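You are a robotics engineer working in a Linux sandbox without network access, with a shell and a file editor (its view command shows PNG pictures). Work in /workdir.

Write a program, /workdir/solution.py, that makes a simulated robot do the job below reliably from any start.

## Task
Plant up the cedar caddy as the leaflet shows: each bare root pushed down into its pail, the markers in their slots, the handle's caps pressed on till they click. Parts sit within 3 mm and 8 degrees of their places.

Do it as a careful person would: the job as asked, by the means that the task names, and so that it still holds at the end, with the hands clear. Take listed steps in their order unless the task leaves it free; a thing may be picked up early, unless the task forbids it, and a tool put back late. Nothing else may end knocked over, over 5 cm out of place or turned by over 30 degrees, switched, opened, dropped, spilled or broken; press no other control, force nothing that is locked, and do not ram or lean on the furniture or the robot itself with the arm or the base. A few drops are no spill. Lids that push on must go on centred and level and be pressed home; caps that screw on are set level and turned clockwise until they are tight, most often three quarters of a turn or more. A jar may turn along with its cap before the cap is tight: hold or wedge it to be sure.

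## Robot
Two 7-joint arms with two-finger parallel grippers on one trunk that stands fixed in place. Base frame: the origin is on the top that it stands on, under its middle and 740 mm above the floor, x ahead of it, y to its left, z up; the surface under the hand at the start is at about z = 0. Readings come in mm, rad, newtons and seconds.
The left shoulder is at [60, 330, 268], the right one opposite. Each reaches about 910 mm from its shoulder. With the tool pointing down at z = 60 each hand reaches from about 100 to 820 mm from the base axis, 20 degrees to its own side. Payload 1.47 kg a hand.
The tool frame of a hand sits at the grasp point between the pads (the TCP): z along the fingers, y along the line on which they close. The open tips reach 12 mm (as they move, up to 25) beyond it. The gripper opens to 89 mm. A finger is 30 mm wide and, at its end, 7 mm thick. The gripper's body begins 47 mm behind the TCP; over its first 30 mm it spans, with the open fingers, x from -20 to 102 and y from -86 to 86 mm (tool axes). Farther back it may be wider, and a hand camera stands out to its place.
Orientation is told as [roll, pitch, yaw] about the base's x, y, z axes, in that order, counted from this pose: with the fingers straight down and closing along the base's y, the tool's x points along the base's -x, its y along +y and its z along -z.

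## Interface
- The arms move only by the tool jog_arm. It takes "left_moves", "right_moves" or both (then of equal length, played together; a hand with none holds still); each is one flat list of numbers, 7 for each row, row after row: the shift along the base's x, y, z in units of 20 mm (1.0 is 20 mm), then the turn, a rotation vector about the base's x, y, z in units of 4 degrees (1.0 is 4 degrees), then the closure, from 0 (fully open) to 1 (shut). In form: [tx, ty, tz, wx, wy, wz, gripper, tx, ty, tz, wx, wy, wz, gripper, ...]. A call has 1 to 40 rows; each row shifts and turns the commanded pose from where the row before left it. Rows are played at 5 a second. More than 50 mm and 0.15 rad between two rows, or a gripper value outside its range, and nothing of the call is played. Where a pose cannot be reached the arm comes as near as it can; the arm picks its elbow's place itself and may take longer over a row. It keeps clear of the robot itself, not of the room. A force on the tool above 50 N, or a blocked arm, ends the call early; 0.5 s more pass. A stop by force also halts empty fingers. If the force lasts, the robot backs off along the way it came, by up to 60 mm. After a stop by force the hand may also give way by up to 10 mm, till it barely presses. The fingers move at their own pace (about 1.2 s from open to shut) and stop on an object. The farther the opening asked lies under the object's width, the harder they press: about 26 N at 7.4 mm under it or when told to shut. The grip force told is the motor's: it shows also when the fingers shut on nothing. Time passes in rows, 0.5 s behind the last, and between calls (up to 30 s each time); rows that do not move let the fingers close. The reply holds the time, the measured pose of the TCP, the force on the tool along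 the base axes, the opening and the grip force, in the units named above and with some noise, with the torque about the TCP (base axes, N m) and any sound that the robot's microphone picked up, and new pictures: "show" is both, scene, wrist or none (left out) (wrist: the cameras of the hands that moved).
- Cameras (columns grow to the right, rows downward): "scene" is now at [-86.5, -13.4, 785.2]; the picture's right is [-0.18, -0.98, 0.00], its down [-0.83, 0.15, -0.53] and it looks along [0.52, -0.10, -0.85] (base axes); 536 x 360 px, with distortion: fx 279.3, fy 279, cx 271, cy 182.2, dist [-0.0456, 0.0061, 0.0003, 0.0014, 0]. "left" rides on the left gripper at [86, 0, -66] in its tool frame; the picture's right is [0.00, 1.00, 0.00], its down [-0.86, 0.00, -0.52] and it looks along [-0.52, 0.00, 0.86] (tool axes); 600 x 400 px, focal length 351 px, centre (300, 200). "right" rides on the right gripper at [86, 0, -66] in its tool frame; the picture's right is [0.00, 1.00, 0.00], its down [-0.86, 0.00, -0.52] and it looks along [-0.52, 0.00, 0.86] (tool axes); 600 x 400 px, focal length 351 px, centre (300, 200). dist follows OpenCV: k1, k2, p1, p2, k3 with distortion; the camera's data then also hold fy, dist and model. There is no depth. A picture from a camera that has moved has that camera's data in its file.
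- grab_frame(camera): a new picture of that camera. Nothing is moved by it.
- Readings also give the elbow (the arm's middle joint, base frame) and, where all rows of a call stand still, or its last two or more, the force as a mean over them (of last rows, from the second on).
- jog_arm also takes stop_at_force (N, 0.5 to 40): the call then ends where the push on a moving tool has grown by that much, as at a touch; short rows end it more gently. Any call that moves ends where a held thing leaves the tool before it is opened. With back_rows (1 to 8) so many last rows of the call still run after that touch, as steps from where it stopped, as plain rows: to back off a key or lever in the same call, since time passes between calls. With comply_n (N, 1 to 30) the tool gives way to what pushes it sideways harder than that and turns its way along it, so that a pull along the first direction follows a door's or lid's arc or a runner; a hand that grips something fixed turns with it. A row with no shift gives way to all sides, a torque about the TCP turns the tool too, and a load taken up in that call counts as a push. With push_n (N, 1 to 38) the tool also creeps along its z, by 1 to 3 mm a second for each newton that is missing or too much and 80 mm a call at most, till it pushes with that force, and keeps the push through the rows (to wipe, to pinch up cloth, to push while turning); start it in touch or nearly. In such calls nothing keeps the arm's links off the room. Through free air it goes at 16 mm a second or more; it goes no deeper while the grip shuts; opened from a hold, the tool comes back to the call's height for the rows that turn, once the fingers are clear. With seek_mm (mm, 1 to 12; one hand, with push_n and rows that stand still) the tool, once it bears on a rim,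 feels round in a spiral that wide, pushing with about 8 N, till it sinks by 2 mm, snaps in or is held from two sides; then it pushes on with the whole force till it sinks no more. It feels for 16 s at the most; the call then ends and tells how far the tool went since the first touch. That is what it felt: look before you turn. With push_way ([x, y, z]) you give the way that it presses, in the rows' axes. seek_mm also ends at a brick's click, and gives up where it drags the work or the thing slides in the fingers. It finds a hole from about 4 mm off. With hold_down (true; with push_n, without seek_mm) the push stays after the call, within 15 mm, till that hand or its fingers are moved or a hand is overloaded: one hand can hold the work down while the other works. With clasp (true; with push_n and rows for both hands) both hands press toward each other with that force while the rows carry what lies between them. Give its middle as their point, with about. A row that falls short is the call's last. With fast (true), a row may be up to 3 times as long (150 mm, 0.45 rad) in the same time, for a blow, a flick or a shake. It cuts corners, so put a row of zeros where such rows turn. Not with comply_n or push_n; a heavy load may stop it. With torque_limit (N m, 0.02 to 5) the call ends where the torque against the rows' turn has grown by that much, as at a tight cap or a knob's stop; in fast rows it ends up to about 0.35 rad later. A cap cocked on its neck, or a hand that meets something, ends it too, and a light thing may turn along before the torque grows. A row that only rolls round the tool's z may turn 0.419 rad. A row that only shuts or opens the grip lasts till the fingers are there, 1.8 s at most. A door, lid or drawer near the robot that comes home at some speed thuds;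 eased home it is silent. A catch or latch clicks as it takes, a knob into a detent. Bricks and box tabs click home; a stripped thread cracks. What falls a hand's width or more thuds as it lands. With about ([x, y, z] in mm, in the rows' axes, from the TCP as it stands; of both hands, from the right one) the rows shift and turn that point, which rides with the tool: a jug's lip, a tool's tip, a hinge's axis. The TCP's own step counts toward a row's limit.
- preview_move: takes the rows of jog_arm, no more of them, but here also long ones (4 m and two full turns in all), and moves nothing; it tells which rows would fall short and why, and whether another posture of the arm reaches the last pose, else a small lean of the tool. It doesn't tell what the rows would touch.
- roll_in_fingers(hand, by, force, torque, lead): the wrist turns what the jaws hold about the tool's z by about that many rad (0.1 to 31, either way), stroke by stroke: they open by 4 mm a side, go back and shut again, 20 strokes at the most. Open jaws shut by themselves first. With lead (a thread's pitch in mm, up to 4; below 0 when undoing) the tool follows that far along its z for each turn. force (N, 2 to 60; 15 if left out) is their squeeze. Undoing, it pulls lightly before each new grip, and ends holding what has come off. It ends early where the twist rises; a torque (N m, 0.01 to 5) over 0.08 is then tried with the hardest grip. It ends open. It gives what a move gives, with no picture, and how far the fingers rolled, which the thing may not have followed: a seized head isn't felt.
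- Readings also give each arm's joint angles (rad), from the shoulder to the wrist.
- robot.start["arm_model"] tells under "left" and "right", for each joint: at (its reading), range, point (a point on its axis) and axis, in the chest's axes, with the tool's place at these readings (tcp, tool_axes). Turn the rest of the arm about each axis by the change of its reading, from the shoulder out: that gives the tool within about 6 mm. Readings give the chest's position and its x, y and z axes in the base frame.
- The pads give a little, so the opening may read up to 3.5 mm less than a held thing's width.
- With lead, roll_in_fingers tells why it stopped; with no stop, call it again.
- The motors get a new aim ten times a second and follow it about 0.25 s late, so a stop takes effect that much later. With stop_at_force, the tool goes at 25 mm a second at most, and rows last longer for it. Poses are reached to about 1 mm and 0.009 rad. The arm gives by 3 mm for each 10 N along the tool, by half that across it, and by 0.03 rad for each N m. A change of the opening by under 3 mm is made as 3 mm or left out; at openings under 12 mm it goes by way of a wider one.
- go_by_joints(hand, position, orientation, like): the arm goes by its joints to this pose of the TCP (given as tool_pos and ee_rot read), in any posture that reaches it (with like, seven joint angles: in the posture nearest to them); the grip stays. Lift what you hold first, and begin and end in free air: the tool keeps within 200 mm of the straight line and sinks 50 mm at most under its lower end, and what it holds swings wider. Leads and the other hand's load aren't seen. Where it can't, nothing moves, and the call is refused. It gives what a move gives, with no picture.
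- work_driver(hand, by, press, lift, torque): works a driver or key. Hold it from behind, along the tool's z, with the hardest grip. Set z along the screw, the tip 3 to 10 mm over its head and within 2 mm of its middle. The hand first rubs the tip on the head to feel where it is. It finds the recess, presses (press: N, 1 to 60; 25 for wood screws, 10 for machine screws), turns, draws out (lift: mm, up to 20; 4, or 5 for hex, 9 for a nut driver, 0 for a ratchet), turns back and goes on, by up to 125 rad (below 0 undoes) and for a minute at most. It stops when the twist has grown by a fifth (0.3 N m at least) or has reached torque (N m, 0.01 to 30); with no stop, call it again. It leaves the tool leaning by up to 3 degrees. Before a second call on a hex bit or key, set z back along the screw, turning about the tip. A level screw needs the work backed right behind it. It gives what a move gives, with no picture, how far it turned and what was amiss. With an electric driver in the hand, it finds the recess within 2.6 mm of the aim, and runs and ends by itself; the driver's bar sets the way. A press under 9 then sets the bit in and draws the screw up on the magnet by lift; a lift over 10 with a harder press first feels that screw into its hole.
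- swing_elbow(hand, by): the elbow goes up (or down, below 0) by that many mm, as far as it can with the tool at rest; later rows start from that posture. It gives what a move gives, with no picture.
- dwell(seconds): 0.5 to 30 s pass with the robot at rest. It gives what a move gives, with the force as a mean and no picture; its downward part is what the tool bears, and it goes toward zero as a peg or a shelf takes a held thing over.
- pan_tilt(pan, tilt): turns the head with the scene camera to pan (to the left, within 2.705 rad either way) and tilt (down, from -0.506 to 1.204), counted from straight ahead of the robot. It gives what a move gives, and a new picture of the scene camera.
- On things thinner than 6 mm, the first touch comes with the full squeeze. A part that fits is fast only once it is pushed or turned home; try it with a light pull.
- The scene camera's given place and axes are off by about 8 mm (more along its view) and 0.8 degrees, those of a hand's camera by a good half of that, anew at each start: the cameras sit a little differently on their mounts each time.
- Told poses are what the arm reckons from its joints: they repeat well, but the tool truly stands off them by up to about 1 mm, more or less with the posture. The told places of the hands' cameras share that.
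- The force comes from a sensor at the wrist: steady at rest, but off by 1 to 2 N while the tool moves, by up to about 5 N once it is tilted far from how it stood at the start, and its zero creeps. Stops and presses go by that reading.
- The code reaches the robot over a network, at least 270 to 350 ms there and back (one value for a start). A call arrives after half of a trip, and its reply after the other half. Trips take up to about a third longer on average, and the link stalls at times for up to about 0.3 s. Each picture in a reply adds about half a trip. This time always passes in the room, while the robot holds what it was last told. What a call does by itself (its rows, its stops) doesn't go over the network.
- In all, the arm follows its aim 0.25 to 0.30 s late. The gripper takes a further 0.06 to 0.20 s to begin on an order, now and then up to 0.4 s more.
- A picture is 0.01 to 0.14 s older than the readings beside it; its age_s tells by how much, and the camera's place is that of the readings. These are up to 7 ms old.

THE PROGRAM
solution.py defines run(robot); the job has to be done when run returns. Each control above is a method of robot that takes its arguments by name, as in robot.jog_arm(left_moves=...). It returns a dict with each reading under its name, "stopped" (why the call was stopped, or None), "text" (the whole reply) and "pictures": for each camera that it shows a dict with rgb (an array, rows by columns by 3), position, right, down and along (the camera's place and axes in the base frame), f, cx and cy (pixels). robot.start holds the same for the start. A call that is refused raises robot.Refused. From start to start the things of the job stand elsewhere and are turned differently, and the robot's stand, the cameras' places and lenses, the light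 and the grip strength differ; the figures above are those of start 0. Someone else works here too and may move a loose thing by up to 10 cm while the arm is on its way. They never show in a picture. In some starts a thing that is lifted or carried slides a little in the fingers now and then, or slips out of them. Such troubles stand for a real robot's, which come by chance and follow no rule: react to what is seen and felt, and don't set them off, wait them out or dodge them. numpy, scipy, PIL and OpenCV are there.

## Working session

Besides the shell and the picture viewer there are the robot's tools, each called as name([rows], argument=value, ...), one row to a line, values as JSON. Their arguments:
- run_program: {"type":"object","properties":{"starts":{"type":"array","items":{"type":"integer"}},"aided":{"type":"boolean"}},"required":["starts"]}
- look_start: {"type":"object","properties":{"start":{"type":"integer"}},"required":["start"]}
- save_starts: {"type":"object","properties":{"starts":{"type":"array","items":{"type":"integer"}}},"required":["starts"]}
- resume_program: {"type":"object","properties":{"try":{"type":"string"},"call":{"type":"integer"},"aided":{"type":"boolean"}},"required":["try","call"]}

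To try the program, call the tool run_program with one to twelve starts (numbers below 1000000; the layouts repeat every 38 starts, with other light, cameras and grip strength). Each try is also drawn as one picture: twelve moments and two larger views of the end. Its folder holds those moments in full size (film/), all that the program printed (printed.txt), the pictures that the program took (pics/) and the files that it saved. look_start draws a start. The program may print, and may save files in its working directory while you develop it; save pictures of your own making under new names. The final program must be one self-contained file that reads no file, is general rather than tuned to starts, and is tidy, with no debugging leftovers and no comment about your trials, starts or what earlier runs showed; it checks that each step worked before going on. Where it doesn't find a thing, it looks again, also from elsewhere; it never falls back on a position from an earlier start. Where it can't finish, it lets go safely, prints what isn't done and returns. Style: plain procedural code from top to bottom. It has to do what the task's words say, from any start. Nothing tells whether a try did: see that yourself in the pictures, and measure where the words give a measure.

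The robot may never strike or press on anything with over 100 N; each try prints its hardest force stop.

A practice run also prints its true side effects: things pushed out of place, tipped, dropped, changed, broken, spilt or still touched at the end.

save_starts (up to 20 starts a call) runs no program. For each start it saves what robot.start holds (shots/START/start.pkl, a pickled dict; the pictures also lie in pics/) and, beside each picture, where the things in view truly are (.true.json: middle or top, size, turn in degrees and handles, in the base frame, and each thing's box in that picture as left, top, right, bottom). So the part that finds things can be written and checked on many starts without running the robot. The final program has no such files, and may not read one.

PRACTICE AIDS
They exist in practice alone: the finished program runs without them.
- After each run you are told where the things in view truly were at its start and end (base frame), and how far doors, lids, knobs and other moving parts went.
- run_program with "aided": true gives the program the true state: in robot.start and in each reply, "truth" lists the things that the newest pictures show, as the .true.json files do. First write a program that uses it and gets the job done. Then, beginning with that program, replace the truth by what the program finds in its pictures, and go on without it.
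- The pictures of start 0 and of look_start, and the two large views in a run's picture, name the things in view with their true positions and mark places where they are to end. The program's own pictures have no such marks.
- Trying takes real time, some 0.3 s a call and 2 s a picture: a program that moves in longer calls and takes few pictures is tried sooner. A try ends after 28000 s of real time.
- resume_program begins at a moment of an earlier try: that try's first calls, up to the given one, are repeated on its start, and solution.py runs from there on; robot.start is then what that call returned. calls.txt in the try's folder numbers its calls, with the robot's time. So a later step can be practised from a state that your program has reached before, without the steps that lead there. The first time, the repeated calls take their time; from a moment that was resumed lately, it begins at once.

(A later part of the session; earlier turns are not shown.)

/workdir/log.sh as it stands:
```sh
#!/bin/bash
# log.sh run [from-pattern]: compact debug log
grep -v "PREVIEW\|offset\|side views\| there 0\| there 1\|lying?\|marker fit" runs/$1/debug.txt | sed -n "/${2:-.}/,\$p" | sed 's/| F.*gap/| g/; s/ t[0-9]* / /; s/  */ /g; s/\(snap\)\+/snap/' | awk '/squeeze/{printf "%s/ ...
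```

```bash
cd /workdir && W=170 ./log.sh 054_start67 | tail -n 90; for s in 72 46 47 48; do echo == $s; grep -c pinched runs/054_start$s/debug.txt; grep -c handed runs/054_start$s/debug.txt;  grep -c STOP runs/054_start$s/debug.txt; done
```

```text
#49 l [364.5 -89.4 -0. ] ((pai None [388. 132.] 7.93) (pai None [298. 131.] 3.74) (pai None [379. 271.] 2.59) (pai None [546. 219.] 2.16) (ros pale [ 325. -320.] 4.44) (r
#49 checkpoint look_round
#56 l marker yellow [474.3 45.3 60.2] [0.05 0.01 1. ] 0.70 2 (28.50 6.11 0 3 20) | g 88.8 0.1 
#67 l put down [234.5 -79.4 8. ] 48.00 20.11 10.77 | g 18.9 0.1 
#74 l marker blue [473.8 115.4 60.2] [0.03 0.01 1. ] 0.73 2 (32.23 6.26 0 3 20) | g 18.9 0.0 
#85 l put down [234.5 70.6 8. ] 48.00 21.58 11.08 | g 18.9 0.1 
#92 l marker green [474.2 185.3 60.3] [0.05 0.01 1. ] 0.74 2 (30.87 6.46 0 3 20) | g 18.9 0.1 
#103 l put down [ 494.5 -139.5 8. ] 48.00 24.37 11.18 | g 18.9 0.0 
#103 checkpoint lay_markers
#106 BY JOINTS
#118 l fallen marker [ 495. -121.7 10.5] [ 0.03 1. -0. ] [0. 0. 1.] (0.68 0.68 0.68 0.68 0.68) 0.92 | g 18.9 0.0 
#119 r marker green [ 495. -121.7 10.5] [ 0.03 1. -0. ] 0.92 12 (4.48 9.69 90 12 26) | g 88.8 0.0 
#133 r pinched [ 0.4 -1.2 -0.5] | g 12.0 16.9 
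#141 l handed [329.6 0.6 329.2] [-0.01 0.71 0.7 ] [-0. -0.7 0.71] 0.72 | g 24.1 0.0 
#157 l held [ 1. 0.2 19.3] [ 0.01 0. -1. ] was [ 0. 0. 19.4] [ 0. 0. -1.] (0.60 0.60 0.60 0.50 0.60) 0.60 | g 2.9 25.0 
#166 l slot [-0.07 0.32 -0.53] 10.92 | g 2.9 25.4 
#169 l touch 0.50 | g 2.9 25.4 stopped in row 6 (left hand): the force on the too
#176 l marker in 0.20 [ 1.1 -0.7 0.2] | g 2.9 24.9 
#182 l slotted [-0.3 -0.2 1.3] [ 0.01 -0. 1. ] 0.69 ((green marker (325.00 12.00 48.00) 0)) | g 14.0 0.1 
#192 l fallen marker [223.8 71. 30.8] [-0.93 0. 0.36] [0. 1. 0.] (0.43 0.43 0.53 0.53 0.43) 0.78 | g 14.0 0.0 
#192 l marker blue [223.8 71. 30.8] [-0.93 0. 0.36] 0.78 0 None | g 14.0 0.0 
#202 l not there marker [234.5 -79.4 43.7] | g 14.0 0.1 
#209 l marker white [474.1 255.3 60. ] [0.01 0.01 1. ] 0.70 2 (30.37 6.19 0 3 20) | g 14.0 0.0 
#225 l held [ 0.4 -0.2 19.8] [ 0.02 0. -1. ] was [ 0. 0. 19.4] [ 0. 0. -1.] (0.56 0.56 0.56 0.49 0.47) 0.56 | g 2.9 24.9 
#234 l slot [ 0.35 -0.26 0.41] 22.45 | g 2.9 24.9 
#236 l touch 28.52 | g 2.9 25.0 stopped in row 3 (left hand): the force on the too
#237 l sought 2.32 | g 2.9 25.0 
#237 l marker in 2.32 [-0.2 -0.7 2.3] | g 2.9 25.0 
#243 l slotted [-0.5 0.2 1.3] [0. 0. 1.] 0.66 ((white marker (324.00 -124.00 48.00) 0)) | g 14.0 0.0 
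#253 l fallen marker [223.9 71.1 30.7] [-0.93 0. 0.36] [0. 1. 0.] (0.36 0.52 0.49 0.36 0.49) 0.79 | g 14.0 0.0 
#253 l marker blue [223.9 71.1 30.7] [-0.93 0. 0.36] 0.79 0 None | g 14.0 0.0 
#254 l pinch ([234.3 71. 55.2] [ 0. 0. -1.] [-0. -1. -0.] [-10.4 0. 24.5] 3.00 18.27 5.77) | g 14.0 0.0 
#265 l put down [ 494.5 -139.5 8. ] 90.00 22.50 14.46 | g 18.9 0.0 
#278 l fallen marker [ 492.9 -142.2 27.3] [-0.53 0.84 -0.12] [-0.55 -0.24 0.8 ] (0.55 0.55 0.42 0.56 0.35) 0.61 | g 18.9 0.1 
#279 r marker blue [ 492.9 -142.2 27.3] [-0.53 0.84 -0.12] 0.61 14 (8.57 15.77 105 12 26) | g 30.4 0.2 
#282 r not reached [-17.6 -20.2 36.2] | g 26.4 0.1 
#295 l fallen marker [ 502.5 -153.6 38.2] [0.02 0.71 0.7 ] [-0.76 -0.44 0.47] (0.54 0.46 0.54 0.49 0.52) 0.75 | g 18.9 0.1 
#295 r marker blue [ 502.5 -153.6 38.2] [0.02 0.71 0.7 ] 0.75 0 None | g 26.4 0.0 
#296 r pinch ([ 490.9 -151.9 54. ] [ 0.4 -0.34 -0.85] [ 0.65 -0.55 0.53] [ 6.2 -0. 18.7] 40.00 13.42 8.38) | g 26.4 0.0 
#319 l fallen marker [ 514.6 -134.1 10.5] [-0.42 0.91 0. ] [0. 0. 1.] (0.74 0.74 0.74 0.74 0.74) 0.87 | g 18.9 0.1 
#319 r marker blue [ 514.6 -134.1 10.5] [-0.42 0.91 0. ] 0.87 0 None | g 54.3 0.0 
#320 r shove ([517.3 -92.1 31.2] [ -0. -44. -0.] [ 0. 0. -1.] 3.00 -2.84) | g 54.3 0.0 
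#323 r shove down [-0.23 0.09 0.69] | g 0.0 22.7 
#325 r shoved [ -0. -44.1 0.8] | g 0.0 22.7 
#340 l fallen marker [ 518.9 -163.5 10.7] [-0.15 0.99 0. ] [0. 0. 1.] (0.71 0.71 0.71 0.71 0.71) 0.85 | g 18.9 0.1 
#340 r marker blue [ 518.9 -163.5 10.7] [-0.15 0.99 0. ] 0.85 0 None | g 0.0 22.9 
#340 r pinch None | g 0.0 22.9 
#341 r shove ([ 519.9 -232.1 31.2] [ 0. 44. 0.] [ 0. 0. -1.] 3.00 -9.83) | g 0.0 22.9 
#344 r shove down [-0.2 0.48 0.59] | g 0.0 23.1 stopped in row 7 (right hand): the force on the to
#346 r shoved [-0.4 44.5 1.5] | g 0.0 22.8 
#360 l fallen marker [ 515.3 -128.7 10.3] [-0.34 0.94 0. ] [0. 0. 1.] (0.72 0.72 0.72 0.72 0.72) 0.86 | g 18.9 0.1 
#360 r marker blue [ 515.3 -128.7 10.3] [-0.34 0.94 0. ] 0.86 0 None | g 0.0 22.9 
#360 r pinch None | g 0.0 22.9 
#361 r shove ([ 517.4 -195.3 31.2] [ 0. 44. 0.] [ 0. 0. -1.] 3.00 -5.58) | g 0.0 22.9 
#364 r shove down [0.05 0.76 0.79] | g 0.0 22.5 stopped in row 7 (right hand): the force on the to
#366 r shoved [-0.1 28.4 1.7] | g 0.0 23.0 stopped in row 5 (right hand): the force on the to
#381 l fallen marker [ 517.7 -124.1 10.6] [-0.37 0.93 0. ] [0. 0. 1.] (0.74 0.74 0.74 0.74 0.74) 0.86 | g 18.9 0.1 
#381 r marker blue [ 517.7 -124.1 10.6] [-0.37 0.93 0. ] 0.86 0 None | g 0.0 23.1 
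#382 r shove ([520.1 -82.1 31.2] [ -0. -44. -0.] [ 0. 0. -1.] 3.00 -1.81) | g 0.0 23.1 
#385 r shove down [ 0.56 -0.03 0.69] | g 0.0 22.9 stopped in row 7 (right hand): the force on the to
#387 r shoved [ 0.6 -19.7 1.5] | g 0.0 22.7 stopped in row 4 (right hand): the force on the to
#402 l fallen marker [ 517.5 -133.8 10.1] [-0.28 0.96 0. ] [0. 0. 1.] (0.72 0.72 0.72 0.72 0.72) 0.85 | g 18.9 0.1 
#402 r marker blue [ 517.5 -133.8 10.1] [-0.28 0.96 0. ] 0.85 0 None | g 0.0 22.8 
#402 r pinch None | g 0.0 22.8 
#403 r shove ([ 519.4 -201.1 31.2] [ 0. 44. 0.] [ 0. 0. -1.] 3.00 -5.43) | g 0.0 22.8 
#406 r shove down [-0.1 0.09 0.79] | g 0.0 22.5 stopped in row 7 (right hand): the force on the to
#408 r shoved [-0.3 20.5 1.1] | g 0.0 22.5 stopped in row 4 (right hand): the force on the to
#423 l fallen marker [ 517.8 -132. 10.2] [-0.37 0.93 0. ] [0. 0. 1.] (0.70 0.70 0.70 0.70 0.70) 0.85 | g 18.9 0.0 
#423 r marker blue [ 517.8 -132. 10.2] [-0.37 0.93 0. ] 0.85 0 None | g 0.0 22.6 
#423 r pinch None | g 0.0 22.6 
#424 r shove ([520.2 -90. 31.2] [ -0. -44. -0.] [ 0. 0. -1.] 3.00 -1.62) | g 0.0 22.6 
#427 r shove down [-0.6 -0.5 1.1] | g 0.0 22.5 
#429 r shoved [ -0.6 -27.5 2.8] | g 0.0 22.3 stopped in row 6 (right hand): the force on the to
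#444 l fallen marker [ 516.1 -150.8 10.2] [-0.35 0.94 0. ] [0. 0. 1.] (0.71 0.71 0.71 0.71 0.71) 0.86 | g 18.9 0.0 
#444 r marker blue [ 516.1 -150.8 10.2] [-0.35 0.94 0. ] 0.86 0 None | g 0.0 22.6 
GIVEUP there is no room to take a marker
== 72
4
4
1
== 46
3
3
0
== 47
3
3
0
== 48
3
3
0
```

```bash
cd /workdir && cat src/g_look.py src/f_plan.py
```

```text
# ---------------------------------------------------------------- looking round

class GiveUp(Exception):
    pass


def survey_places(hand, again):
    """Camera places (x, y, z, yaw, pitch) from which a hand sees its half of the table."""
    side = 1 if hand == "left" else -1
    x, y, _ = state["caddy"]
    if again:
        return [(x + 150, y + 400 * side, 360, 180 + 20 * side, 20), (x + 170, y + 150 * side, 380, 180, 28),
                (x - 20, y + 440 * side, 360, 180, 20), (330, 480 * side, 380, 180 + 25 * side, 0), (310, 200 * side, 370, 180 - 30 * side, 5),
                (280, -30 * side, 370, 180, 5)]
    return [(x + 90, y + 370 * side, 400, 180, 25), (x + 120, y + 170 * side, 400, 180, 25),
            (400, 420 * side, 390, 180, 0), (330, 90 * side, 390, 180 - 25 * side, 10)]


def note_things(pics):
    """Lists the loose parts that the pictures show; of each kind only as many as are still wanted, the surest."""
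    def wanted(kind, count):
        return count - sum(thing["kind"] == kind for thing in state["placed"])

    state["things"] = [thing for thing in state["things"] if thing["kind"] == "marker"]
    missing = wanted("marker", 4) - len(state["things"])
    sightings = {kind: lambda pic, sight=sight: [seen for seen in sight(pic) if not ruled_out(seen)]
                 for kind, sight in SIGHT.items()}
    state["things"] += [thing for thing in gather(pics, sightings["marker"]) if thing["colour"]][:missing] if missing > 0 else []
    state["things"] += gather(pics, sightings["pail"])[:wanted("pail", 4)]
    rosettes = gather(pics, sightings["rosette"])
    for colour in ROSETTES:
        if not any(thing["colour"] == colour and thing["kind"] == "rosette" for thing in state["placed"]):
            state["things"] += [thing for thing in rosettes if thing["colour"] == colour][:1]
    state["things"] += gather(pics, sightings["cap"])[:wanted("cap", 2)]
    bar = sight_bar(pics) if wanted("bar", 1) else None
    state["things"] += [bar] if bar else []


def ruled_out(seen):
    """Whether a sighting is of a part that is in its place, or at a place where a close look showed none."""
    placed = [(thing["kind"], thing["at"]) for thing in state["placed"] if seen["colour"] in (None, thing["colour"]) or thing["kind"] == "cap"]
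    return any(seen["kind"] == kind and np.linalg.norm(seen["at"][:2] - at[:2]) < 20 for kind, at in state["not_there"] + placed)


def survey(again=False):
    pics = []
    for hand in sorted(HANDS, key=lambda hand: abs(pose(hand)[0][1])):
        park(other(hand))
        pics += [view_from(hand, place, yaw, pitch) for *place, yaw, pitch in survey_places(hand, again)]
    state.update(views=pics + (state["views"] if again else []), untouched=True)
    note_things(state["views"])


def calibration_views(hand):
    """Pictures of the caddy from all round."""
    pics, middle = [], on_caddy((0, 0, DECK_Z))
    bearing = np.degrees(polar(hand, middle, FINGERS_DOWN)[0])
    for wrist, pitch, height, along, across in ((180, 22, 360, 0.15, 0), (270, 22, 270, 0.15, 0), (320, 10, 290, 0.35, 0.1),
                                                (90, 22, 270, 0.15, 0), (40, 10, 290, 0.35, -0.1)):
        place = middle + height * (UP + facing(bearing + wrist)[:, :2] @ (along, across))
        pics.append(view_from(hand, place, bearing + wrist, pitch))
    return pics + [view_from(hand, middle + (40, aside, 270), 180, 22) for aside in (110, -110)]


def find_caddy():
    """Finds the caddy and fits both hand cameras' mountings on it; keeps their pictures of the table."""
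    state["views"] = []
    for hand in sorted(HANDS, key=lambda hand: -abs(pose(hand)[0][1])):
        park(hand)
    for hand in ("right", "left"):
        park(other(hand))
        for attempt, place in enumerate(((400, -60, 480), (430, -220, 470), (430, 120, 470), (520, -60, 480))):
            if attempt or state["caddy"] is None:
                state["fix"][hand] = np.zeros(7)
                state["caddy"] = search_caddy(view_from(hand, place, 200 if hand == "right" else 160, 25))
            if state["caddy"] is not None:
                pics = calibration_views(hand)
                if calibrate(hand, pics):
                    break
        else:
            raise GiveUp("the caddy was not found")
        learn_grey(hand, pics)
        state["views"] += pics[:1] + pics[-2:] + [view_from(hand, place, yaw, pitch) for *place, yaw, pitch in survey_places(hand, False)]


def close_view(hand, target, further, aside):
    """A picture of a place from the far side, from where the hand stays off the robot's own body."""
    y = target[1] + 290 * aside
    least = max([x + np.sqrt(max(radius ** 2 - (y - middle) ** 2, 0)) for x, middle, radius in ((60, 330, 225), (60, -330, 225), (0, 0, 185))])
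    x = min(max(target[0] + 15, least + 80) + further, state["caddy"][0] + 310)
    return view_from(hand, (x, y, 305), 180, np.clip(26 - np.degrees(np.arctan2(x - target[0], 290)), -8, 18))


def look_closely(hand, thing):
    """Measures a loose part from three sides; follows it if it has been moved. None if it is not there."""
    at, kind = thing["at"], thing["kind"]
    state["thorough"] = thing.get("thorough", False)
    for _ in range(3):
        places = ((110, 0.35), (150, 0), (110, -0.35)) if kind == "marker" else ((0, 0.4), (100, 0), (0, -0.4))
        places += ((0, 0.3), (0, -0.3)) * (kind == "marker" and thing["colour"] is not None)
        pics = [close_view(hand, at, further, aside) for further, aside in places]
        seen = [found for found in gather(pics, SIGHT[kind]) if np.linalg.norm(found["at"] - at) < 130 and found["weight"] > 0.4
                and found["colour"] in (None, thing["colour"]) and not is_another(found, thing)]
        seen = sorted(seen, key=lambda found: np.linalg.norm(found["at"] - at) - 200 * (found["colour"] is None))[:5]
        for found in seen + [thing] * (kind == "pail"):
            fit = FIT[kind](pics, found)
            if fit and kind == "pail" and (is_another(dict(fit, colour=None), thing) or (found is thing and fit["clear"] < 0.7)):
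                continue
            if fit and (kind != "marker" or thing["colour"] in (None, fit["colour"])):
                break
        else:
            return None
        thing.update(fit)
        if np.linalg.norm(fit["at"][:2] - at[:2]) < 45:
            add_neighbours(pics, thing)
            return thing
        at = fit["at"]
    return None


def is_another(seen, thing):
    return any(known is not thing and known["kind"] == seen["kind"] and np.linalg.norm(known["at"][:2] - seen["at"][:2]) < 20
               and (seen["colour"] in (None, known["colour"]) or not known["colour"]) for known in state["things"] + state["placed"])


def add_neighbours(pics, thing, within=110):
    """Measures the listed parts that stand near this one, so that the hand can pass them closely."""
    for near in state["things"]:
        if near is not thing and near["kind"] in ("pail", "rosette", "cap") and np.linalg.norm(near["at"] - thing["at"]) < within:
            fit = FIT[near["kind"]](pics, near)
            if fit and np.linalg.norm(fit["at"][:2] - near["at"][:2]) < 20:
                near.update(fit)


def next_thing(kind, colour=None):
    """A loose part of this kind from the list; where there is none, the table and then the caddy are looked over again."""
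    for look in range(5):
        for thing in state["things"]:
            if thing["kind"] == kind and colour in (None, thing["colour"]):
                return thing
        state["thorough"] = look > 0
        if look == 3:
            state["not_there"] = []
        if look == 2 or not state["untouched"]:
            survey(again=look == 2)
        else:
            note_things(state["views"])
    raise GiveUp(f"no more {colour + ' ' if colour else ''}{kind} was found")


def forget(thing, missed=False):
    """Takes a part off the list; a place where one was only thought to be is not tried again."""
    state["things"] = [known for known in state["things"] if known is not thing]
    if missed and "clear" not in thing:
        state["not_there"].append((thing["kind"], thing["at"]))


def choose_grip(thing, plan):
    """Measures a part and plans its grip, with the handier hand unless the other does much better.

    No grip if it is gone or hemmed in; one that stays hemmed in while the others are taken is moved into the open.
    """
    distance = {hand: np.linalg.norm(thing["at"][:2] - SHOULDER[hand]) for hand in HANDS}
    usual = {"pail": "left", "marker": "left", "rosette": "right"}.get(thing["kind"])
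    first = min(HANDS, key=lambda hand: distance[hand] - 250 * (hand == usual and distance[hand] < 620))
    tries = thing.get("hemmed in", 0)
    for hand in (first, other(first)):
        park(other(hand))
        if not (measure_bar if thing["kind"] == "bar" else look_closely)(hand, thing) and hand == first:
            forget(thing, True)
            DEBUG(hand, "not there", thing["kind"], thing["at"])
            return hand, None
        options = plan(hand, thing)
        if hand == first and not tries and cheapest(options) > 35 and cheapest(plan(other(hand), thing)) < cheapest(options) - 15:
            continue
        pick = first_reachable(hand, options, 20, 25 if thing["kind"] == "bar" else 1000)
        DEBUG(hand, thing["kind"], thing["colour"], thing["at"], thing["axis"], thing["clear"], len(options),
              pick and (pick["room"], pick["cost"], pick["grip"]["lean"], pick["grip"]["shut"], pick["grip"]["open"]))
        if pick:
            state["picks"][hand] = pick
            return hand, pick
        if tries > 8:
            raise GiveUp(f"there is no room to take a {thing['kind']}")
        thing["hemmed in"] = tries + 1
        if tries and any(move(hand, thing) for move in ((free_up, shove) if tries % 3 else (shove, free_up))):
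            return hand, None
        if not tries and not plan(other(hand), thing):
            break
    forget(thing)
    state["things"].append(thing)
    return hand, None


def free_up(hand, thing):
    """Takes a hemmed-in part anyhow and sets it down in the open; False if this hand cannot."""
    pick = first_reachable(hand, pinches(hand, thing), 24, 25)
    DEBUG(hand, "pinch", pick and (pick["p"], pick["R"][:, 2], pick["R"][:, 1], pick["grip"]["point"], pick["grip"]["shut"], pick["room"], pick["cost"]))
    if not pick:
        return False
    state["picks"][hand], grip = pick, pick["grip"]
    if reach_for(hand, pick, thing, 4):
        state["failed"].append((pick["p"], pick["R"]))
        if thing["kind"] != "rosette":
            set_gap(hand, max(grip["shut"] - 9, 0), still=6)
            if not shift(hand, 70 * UP, step=10):
                play(hand, [(pick["p"] + 70 * pick["back"], pick["R"])], step=10)
        elif grip_gently(hand, grip["shut"] + 6):
            lift_rosette(hand, thing)
        if holding(hand, 1):
            (lay_bar if thing["kind"] == "bar" else set_aside)(hand, grip, thing)
        else:
            let_go(hand, grip["open"], pick["back"])
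    return True


def shove(hand, thing):
    """Slides a hemmed-in part into more room with the shut fingertips; False if this hand cannot."""
    option = thing["kind"] != "bar" and first_reachable(hand, plan_shove(hand, thing), 16, 15)
    DEBUG(hand, "shove", option and (option["p"], option["by"], option["R"][:, 2], option["room"], option["cost"]))
    if not option:
        return False
    p, R = option["p"], option["R"]
    state["failed"].append((p, R))
    state["untouched"] = False
    set_gap(hand, 0, still=0)
    if travel(hand, p + 62 * UP, R):
        error = settle(hand, p + 45 * UP, R, tolerance=1.0)
        touched = not lower(hand, state["aim"][hand][0] + error - 45 * UP, R, 2.5)
        DEBUG(hand, " shove down", pose(hand)[0] - p)
        if pose(hand)[0][2] < p[2] + 4:
            shift(hand, 1.0 * touched * UP, still=2)
            lower(hand, state["aim"][hand][0] + option["by"], R, 4)
            thing["at"] = thing["at"] + 0.8 * (pose(hand)[0] - p) * (1, 1, 0)
            DEBUG(hand, " shoved", pose(hand)[0] - p)
            shift(hand, -3 * unit(option["by"]))
        shift(hand, 70 * UP, step=12)
    return True


def still_there(hand, thing):
    """A last look before the fingers go down."""
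    pic, at, axes = take_picture(hand), thing["at"], thing.get("axes", swing(UP, thing["axis"]))
    if thing["kind"] == "rosette":
        leaves = thing["leaves"][::7]
        DEBUG(hand, "there", sample(masked(pic, thing["colour"]), project(pic, leaves))[visible(pic, leaves)].mean())
        return (sample(masked(pic, thing["colour"]), project(pic, leaves)) > 0.4).sum() >= 0.6 * visible(pic, leaves).sum()
    if thing["kind"] == "bar":
        at, axes = thing["ends"][0] - 7 * thing["axis"], bar_axes(unit(thing["ends"][0] - thing["ends"][1]), thing["axis"])
    place, _, clear = fit_pose([pic], {"pail": PAIL, "cap": CAP, "bar": BAR, "marker": MARKER}[thing["kind"]], at, axes, 1, 0.2, 6, 80)
    DEBUG(hand, "there", clear, place - at)
    return clear > 0.4 and np.linalg.norm(np.cross(place - at, unit(place - pic["at"]))) < 3.5


def reach_for(hand, option, thing, limit=6):
    """Brings the open fingers round a part; False if it has been moved or something is in the way.

    A part that has been measured again at the same place is only hidden if the last look does not show it.
    """
    p, R, back = option["p"], option["R"], option["back"]
    state["untouched"] = False
    set_gap(hand, option["grip"]["open"], still=0)
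    if not travel(hand, p + 62 * back, R) or not play(hand, [(p + 50 * back, R), (p + 45 * back, R)], still=2):
        state["failed"] += [(p, R)] * 4
        return False
    error = p + 45 * back - pose(hand)[0]
    hidden = np.linalg.norm(thing["at"] - thing.get("last tried at", np.inf)) < 3
    if (still_there(hand, thing) or hidden) and (lower(hand, p + error, R, limit) or np.linalg.norm(pose(hand)[0] - p) < 3.5):
        return True
    thing["last tried at"] = thing["at"]
    state["failed"].append((p, R))
    DEBUG(hand, "not reached", pose(hand)[0] - p)
    play(hand, [(p + 62 * back, R)])
    return False


SIGHT = {"pail": sight_pails, "rosette": sight_rosettes, "cap": sight_caps, "marker": sight_markers}
FIT = {"pail": lambda pics, seen: fit_pail(pics, seen["at"]), "cap": lambda pics, seen: fit_cap(pics, seen["at"]),
       "rosette": lambda pics, seen: fit_rosette(pics, seen["at"], seen["colour"]),
       "marker": lambda pics, seen: fit_fallen_marker(pics, seen["at"], seen["colour"]) if seen["colour"] else fit_marker(pics, seen["at"])}


def look_round():
    find_caddy()
    state["things"] = [{"kind": "marker", "colour": None, "at": on_caddy(place), "axis": UP} for place in RACK_PLACES]
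    note_things(state["views"])
    if len(state["things"]) < 15:
        survey(again=True)
    DEBUG("left", state["caddy"], [(t["kind"][:3], t["colour"], t["at"][:2].round(), t.get("weight", 0)) for t in state["things"][4:]])


# ---------------------------------------------------------------- keeping the hand clear

# Fixed things in the caddy's frame: middle x, y, half length, half width, rounding, top.
BOARD = (0, 0, 165, 400, 0, MAT_Z - 4)
WALL_X = 308.0
ASIDE = 45.0
STAND = (10, -267.5, 85, 82.5, 0, 36)
DECK = (0, 0, 50, 158, 0, DECK_Z - 3)
FIXTURES = ([BOARD, STAND, DECK, (110, 238.5, 12, 133.5, 0, 22)]
            + [column for side in (-1, 1) for column in (
                (0, 152 * side, 50, 6, 0, 48), (10, 150 * side, 14, 8, 0, 132), (10, 150 * side, 0, 0, 5, 159),
                (46, 154 * side, 13, 13, 0, 16), (-46, 154 * side, 13, 13, 0, 16), (-115, 90 * side, 20, 5, 0, 16))])


def box(x, y, z, step):
    """Points on the faces of a box, given by its three spans."""
    ticks = [np.linspace(a, b, 2 + int(abs(b - a) / step)) for a, b in (x, y, z)]
    points = np.stack(np.meshgrid(*ticks, indexing="ij"), -1).reshape(-1, 3)
    return points[np.any([np.isin(points[:, i], span) for i, span in enumerate((x, y, z))], 0)]


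@lru_cache(200)
def hand_points(gap):
    """Points on the outside of the hand, in the tool's axes."""
    tip, half = tip_reach(gap), gap / 2
    knuckle = np.linspace([0, half + 13, tip - 41], [0, 52.4 + 0.38 * gap, -31 - 0.35 * gap], 7)
    finger = np.concatenate([box((-16, 16), (half, half + 7), (tip - 42, tip), 8), box((-9, 9), (half + 7, half + 13), (tip - 42, tip - 8), 9)]
                            + [knuckle + (x, 0, -up) for x in (-14, 0, 14) for up in (0, 14)])
    bracket = np.concatenate([np.linspace([76, y, -80], [36, y, -108], 7) for y in (-12, -4, 4, 12)])
    return np.concatenate([finger, finger * (1, -1, 1), box((-22, 22), (-52, 52), (-60, -45), 11), box((-30, 30), (-52, 52), (-80, -62), 11),
                           box((-38, 38), (-52, 52), (-180, -85), 14), box((-57, -34), (-16, 16), (-117, -81), 8),
                           box((76, 108), (-14, 14), (-96, -60), 9), bracket])


def grip_points(grip):
    shut = hand_points(float(grip["shut"]))
    return np.concatenate([hand_points(float(grip["open"])), shut[shut[:, 2] > 10]])


def columns_of(thing):
    """A loose or placed part as upright columns: middle x, y, half length, half width, rounding, top, turn."""
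    at, axis = thing["at"], thing["axis"]
    if thing["kind"] == "bar":
        way = thing["ends"][1] - thing["ends"][0]
        rough = 0 if "clear" in thing else 1
        return [(*thing["ends"].mean(0)[:2], 162, 12 + 3 * rough, 0, thing["ends"][:, 2].max() + 10 * rough, np.arctan2(way[1], way[0]))]
    if thing["kind"] == "marker" and axis[2] < 0.95:
        return [(*(at + h * axis)[:2], 0, 0, radius, (at + h * axis)[2] + 3, 0) for h, radius in ((0, 23), (-25, 8), (-42, 8))]
    if thing["kind"] == "marker":
        return [(*at[:2], 2, 20, 0, at[2] + 12, state["caddy"][2])]
    rough = 0 if "clear" in thing else 4
    if thing["kind"] == "pail":
        return [(*(at + h * axis)[:2], 0, 0, radius + rough, (at + h * axis)[2] + radius * np.linalg.norm(axis[:2]), 0)
                for h, radius in ((7.5, 27.5), (-40, 22))]
    if thing["kind"] == "rosette":
        return [(*at[:2], 0, 0, 22 + rough, at[2] + 10 + 12 * np.linalg.norm(axis[:2]) + 2 * rough, 0),
                (*(at - 28 * axis)[:2], 0, 0, 10, (at - 28 * axis)[2] + 7, 0)]
    return [(*at[:2], 0, 0, 12 + rough, at[2] + 12 + rough, 0)]


def obstacles(near, without=None, within=190):
    """The columns round a place, but for those of one part."""
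    columns = [(*on_caddy((x, y, 0))[:2], *rest, state["caddy"][2]) for x, y, *rest in FIXTURES]
    columns += [(*shoulder, 0, 0, radius, top, 0) for shoulder in SHOULDER.values() for radius, top in ((63, 15), (48, 400))]
    columns += [(*MAST, 0, 0, radius, top, 0) for radius, top in ((55, 45), (32, 400))]
    for thing in state["things"] + state["placed"]:
        if without is None or thing["kind"] != without["kind"] or np.linalg.norm(thing["at"] - without["at"]) > 20:
            columns += columns_of(thing)
    columns = np.array(columns, np.float32)
    return columns[distances(np.float32([[near[0], near[1], 0]]), columns)[0] < within]


def distances(points, columns):
    x, y, half_x, half_y, rounding, top, turn = columns.T
    dx, dy = points[:, :1] - x, points[:, 1:2] - y
    u, v = np.abs(dx * np.cos(turn) + dy * np.sin(turn)) - half_x, np.abs(dy * np.cos(turn) - dx * np.sin(turn)) - half_y
    aside, above = np.hypot(np.maximum(u, 0), np.maximum(v, 0)) + np.minimum(np.maximum(u, v), 0) - rounding, points[:, 2:] - top
    return np.hypot(np.maximum(aside, 0), np.maximum(above, 0)) + np.minimum(np.maximum(aside, above), 0)


def clearance(points, columns):
    """The least distance to the columns, the table and the leaflet; the surfaces that parts rest on count as 4 mm lower."""
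    x, y, z = caddy_local(points).T
    leaflet = np.max([0.584 * z - 0.812 * (x - 173), np.abs(y) - 214, z - 272], 0)
    low = points[z < max(190, z.min() + 1)].astype(np.float32)
    return float(min(distances(low, columns).min(), z.min() + 4, leaflet.min()))


def rated(hand, grip, p, R, columns, way=None):
    """A pose of the tool with its room and cost, as a list: empty where the hand has no room or the arm no reach."""
    wrist, slant = np.degrees(polar(hand, p, R)[3]), angle(R[:, 2], -UP)
    back = -R[:, 2] if way is None else way
    spans = [stretch(hand, p + far * back, R) for far in (0, 62)]
    if not (12 < wrist < 348 and slant < 56 and caddy_local(p + 62 * back - 360 * R[:, 2])[0] < WALL_X and max(spans) < LONGEST):
        return []
    points, room = p + grip_points(grip) @ R.T, np.inf
    for far in (0, 20, 45):
        room = min(room, clearance(points + far * back, columns))
        if room <= 1.5:
            return []
    bulges = (p + np.array([(0, 45, 0), (0, -45, 0), (92, 0, -78)]) @ R.T)[:, :2]
    off_robot = min(np.linalg.norm(bulges - base, axis=1).min() for base in (MAST, *SHOULDER.values()))
    cost = 40 / min(room, 14) + slant / 20 + (abs(wrist - 180) / 130) ** 2 + 1.5 * max(100 - off_robot, 0)
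    cost += max(165 - min(spans), 0) / 3 + max(max(spans) - 590, 0) / 10
    cost += 25 * sum(np.linalg.norm(p - q) < 6 and np.linalg.norm(rotvec(R @ Q.T)) < 0.2 for q, Q in state["failed"])
    return [{"p": p, "R": R, "room": room, "cost": cost + grip["cost"], "grip": grip, "back": back}]


def tool_poses(hand, grip, at, axis, columns, turns=range(0, 360, 10), way=None, closing=None):
    """The poses at which a grip has its part at this place and axis, with their costs, the best first.

    A grip gives the part's point and axis in the tool's axes, and the openings before and after closing.
    Turns about the axis count from the given line of closing, or else from the pose that leans least.
    """
    base = swing(FINGERS_DOWN @ grip["axis"], axis) @ FINGERS_DOWN
    now, wanted = np.cross(axis, (base[:, 2], -UP) if closing is None else (base[:, 1], closing))
    if min(np.linalg.norm(now), np.linalg.norm(wanted)) > 0.02:
        base = rotation(np.arctan2(np.cross(now, wanted) @ axis, now @ wanted) * axis) @ base
    turned = [rotation(np.radians(turn) * axis) @ base for turn in turns]
    options = [option for R in turned for option in rated(hand, grip, at - R @ grip["point"], R, columns, way)]
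    return sorted(options, key=lambda option: option["cost"])


def first_reachable(hand, options, tries=12, alike=1000):
    """The cheapest of the options that the arm can go to; those like a failed one are passed over."""
    failed = []
    for option in sorted(options, key=lambda option: option["cost"]):
        p, R = option["p"], option["R"]
        if len(failed) < tries and all(np.linalg.norm(rotvec(R @ Q.T)) > 0.3 or np.linalg.norm(p - q) > alike for q, Q in failed):
            if reachable(hand, [(p + 60 * option["back"], R), (p, R)]):
                return option
            failed.append((p, R))
    return None


def leaning_grip(lean, depth, shut, wide, beyond=0.0, across=0.0, cost=0.0):
    """The pads meet the part at this depth behind the tips and this far across them; its point lies beyond, on its axis."""
    axis = rotation([0, np.radians(lean), 0]) @ -UP
    return {"axis": axis, "point": np.array([across, 0, tip_reach(shut) - depth]) - beyond * axis, "shut": shut, "open": wide,
            "lean": lean, "cost": cost}


def cheapest(options):
    return min((option["cost"] for option in options), default=np.inf)


def paired(picks, places):
    """The ways to take a part, each with the cost of the best way to its place in that grip, or else of setting it aside."""
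    return [dict(pick, cost=pick["cost"] + min(cheapest(places), ASIDE)) for pick in picks]


def body(thing):
    """Points on a part's surface, counted from its place, and the lines along which the fingers might close on it."""
    if thing["kind"] == "bar":
        axes = bar_axes(unit(thing["ends"][0] - thing["ends"][1]), thing["axis"])
        return box((-160, 160), (-11, 11), (-14, 0), 4) @ axes.T, [axes[:, 1], -axes[:, 1]]
    if thing["kind"] == "marker":
        points = np.concatenate([box((-20, 20), (-1.5, 1.5), (-12, 12), 3), box((-6, 6), (-1.5, 1.5), (-48, -12), 3)])
        return points @ thing["axes"].T, [*thing["axes"].T, *-thing["axes"].T]
    corners, axes = np.array(PROFILES[thing["kind"]], float), swing(UP, thing["axis"])
    profile = np.concatenate([np.linspace(a, b, 2 + int(np.linalg.norm(b - a) / 3)) for a, b in zip(corners, corners[1:])])
    points = np.concatenate([h * thing["axis"] + ring(radius, axes, 24) for h, radius in profile])
    lines = [direction(azimuth, tilt) for azimuth in range(0, 360, 15) for tilt in (55, 90, 125)]
    return np.concatenate([points, thing["leaves"][::15] - thing["at"]]) if "leaves" in thing else points, lines


def pinches(hand, thing):
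    """Any way to get the pads on two opposite sides of a part, good enough to move it."""
    (points, lines), columns, options = body(thing), obstacles(thing["at"], thing, 260), []
    for line, turn in product((line for line in lines if abs(line[2]) < 0.8), (0, 20, -20, 38, -38, 52, -52)):
        R = rotation(np.radians(turn) * line) @ upright_axes(unit(line[2] * line - UP), line)
        x, y, z = (points @ R).T
        for steps, bite in product((0, 1, -1, 2, -2, 3, -3), (7, 11, 16, 22)) if angle(R[:, 2], -UP) < 56 else ():
            across = x.mean() + steps * max(9, np.ptp(x) / 10)
            aside = np.abs(x - across)
            tip = z[aside < 14].min(initial=999) + bite
            inside, around = (aside < 15) & (z < tip), (aside < 18) & (z < tip + 3)
            if inside.sum() < 16 or np.ptp(y[inside]) > 66:
                continue
            low, high = y[inside].min(), y[inside].max()
            touched = [np.array([x[side].mean(), z[side].mean()]) for side in (inside & (y < low + 1), inside & (y > high - 1))]
            wedge, skew = (np.ptp(y[around]) - (high - low)) / 6, np.linalg.norm(touched[0] - touched[1]) / (high - low + 8)
            shut = np.round(high - low)
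            p = thing["at"] + R @ (across, (low + high) / 2, tip - tip_reach(shut))
            for spare in (14, 7) if wedge < 0.5 and skew < 0.35 else ():
                grip = {"axis": thing["axis"] @ R, "point": (thing["at"] - p) @ R, "shut": shut, "open": shut + spare,
                        "cost": 30 * wedge + 30 * skew + 60 / bite + 2 * abs(steps) + 3 * (spare < 10)}
                options += rated(hand, grip, p, R, columns)
    return options


def plan_shove(hand, thing):
    """Straight pushes with the shut fingertips that take a part away from what hems it in."""
    own, columns, floor = np.float32(columns_of(thing)), obstacles(thing["at"], thing, 260), float(ground(thing["at"]))
    if thing["kind"] == "marker" and thing["axis"][2] >= 0.95:
        own[:, 2:5] = 0, 0, 20
    walls, middle = columns[columns[:, 5] > floor + 2], np.average(own[:, :2], 0, own[:, 4] ** 2)

    def room(by):
        spots = np.c_[own[:, :2] + by[:2], np.zeros(len(own))]
        return min((distances(spots, walls).min(1) - own[:, 4]).min(), 185 - caddy_local(spots)[:, 0].max())

    pushes = [(min(room(far * way), 45) - far / 10, far, way) for way in ring(1.0, count=24) for far in (30, 50, 70, 110, 160)
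              if all(room(on * way) > min(room(0 * way), 0) - 1.5 for on in range(10, far + 1, 10))]
    grips = [dict(leaning_grip(0, 0, 0, 0, cost=np.hypot(*lean) / 8), axis=rotation(np.radians([*lean, 0])) @ -UP)
             for lean in ((0, 0), (0, 20), (0, -20), (20, 0), (-20, 0), (0, 40), (0, -40))]
    options, points, tried = [], hand_points(0), []
    for gain, far, way in sorted(pushes, key=lambda push: -push[0]):
        if len(options) > 150 or sum(way @ known > 0.999 for known in tried) > 1:
            continue
        tried.append(way)
        aside = np.abs(np.cross(np.c_[own[:, :2] - middle, 0 * own[:, 4]], way)[:, 2])
        behind = ((middle - own[:, :2]) @ way[:2] + own[:, 4])[(aside < own[:, 4] + 4) & (own[:, 5] > own[0, 5] - 12)].max()
        for gap, under in product((11, 19), (24, 14, 8)):
            tip = np.array([*(middle - (behind + gap) * way[:2]), max(own[:, 5].max() - under, floor - 1)])
            for grip in grips:
                for option in tool_poses(hand, grip, tip, UP, np.vstack([columns, own]), range(0, 360, 45), UP, way):
                    p, R, by = option["p"], option["R"], (far + gap - 5) * way
                    if stretch(hand, p + by, R) < LONGEST and min(clearance(p + k * by + points @ R.T, columns) for k in np.arange(1, 7) / 6) > 1.5:
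                        options.append(dict(option, by=by, cost=option["cost"] / 2 - gain + (24 - under) / 3 + gap / 4))
    return options
```

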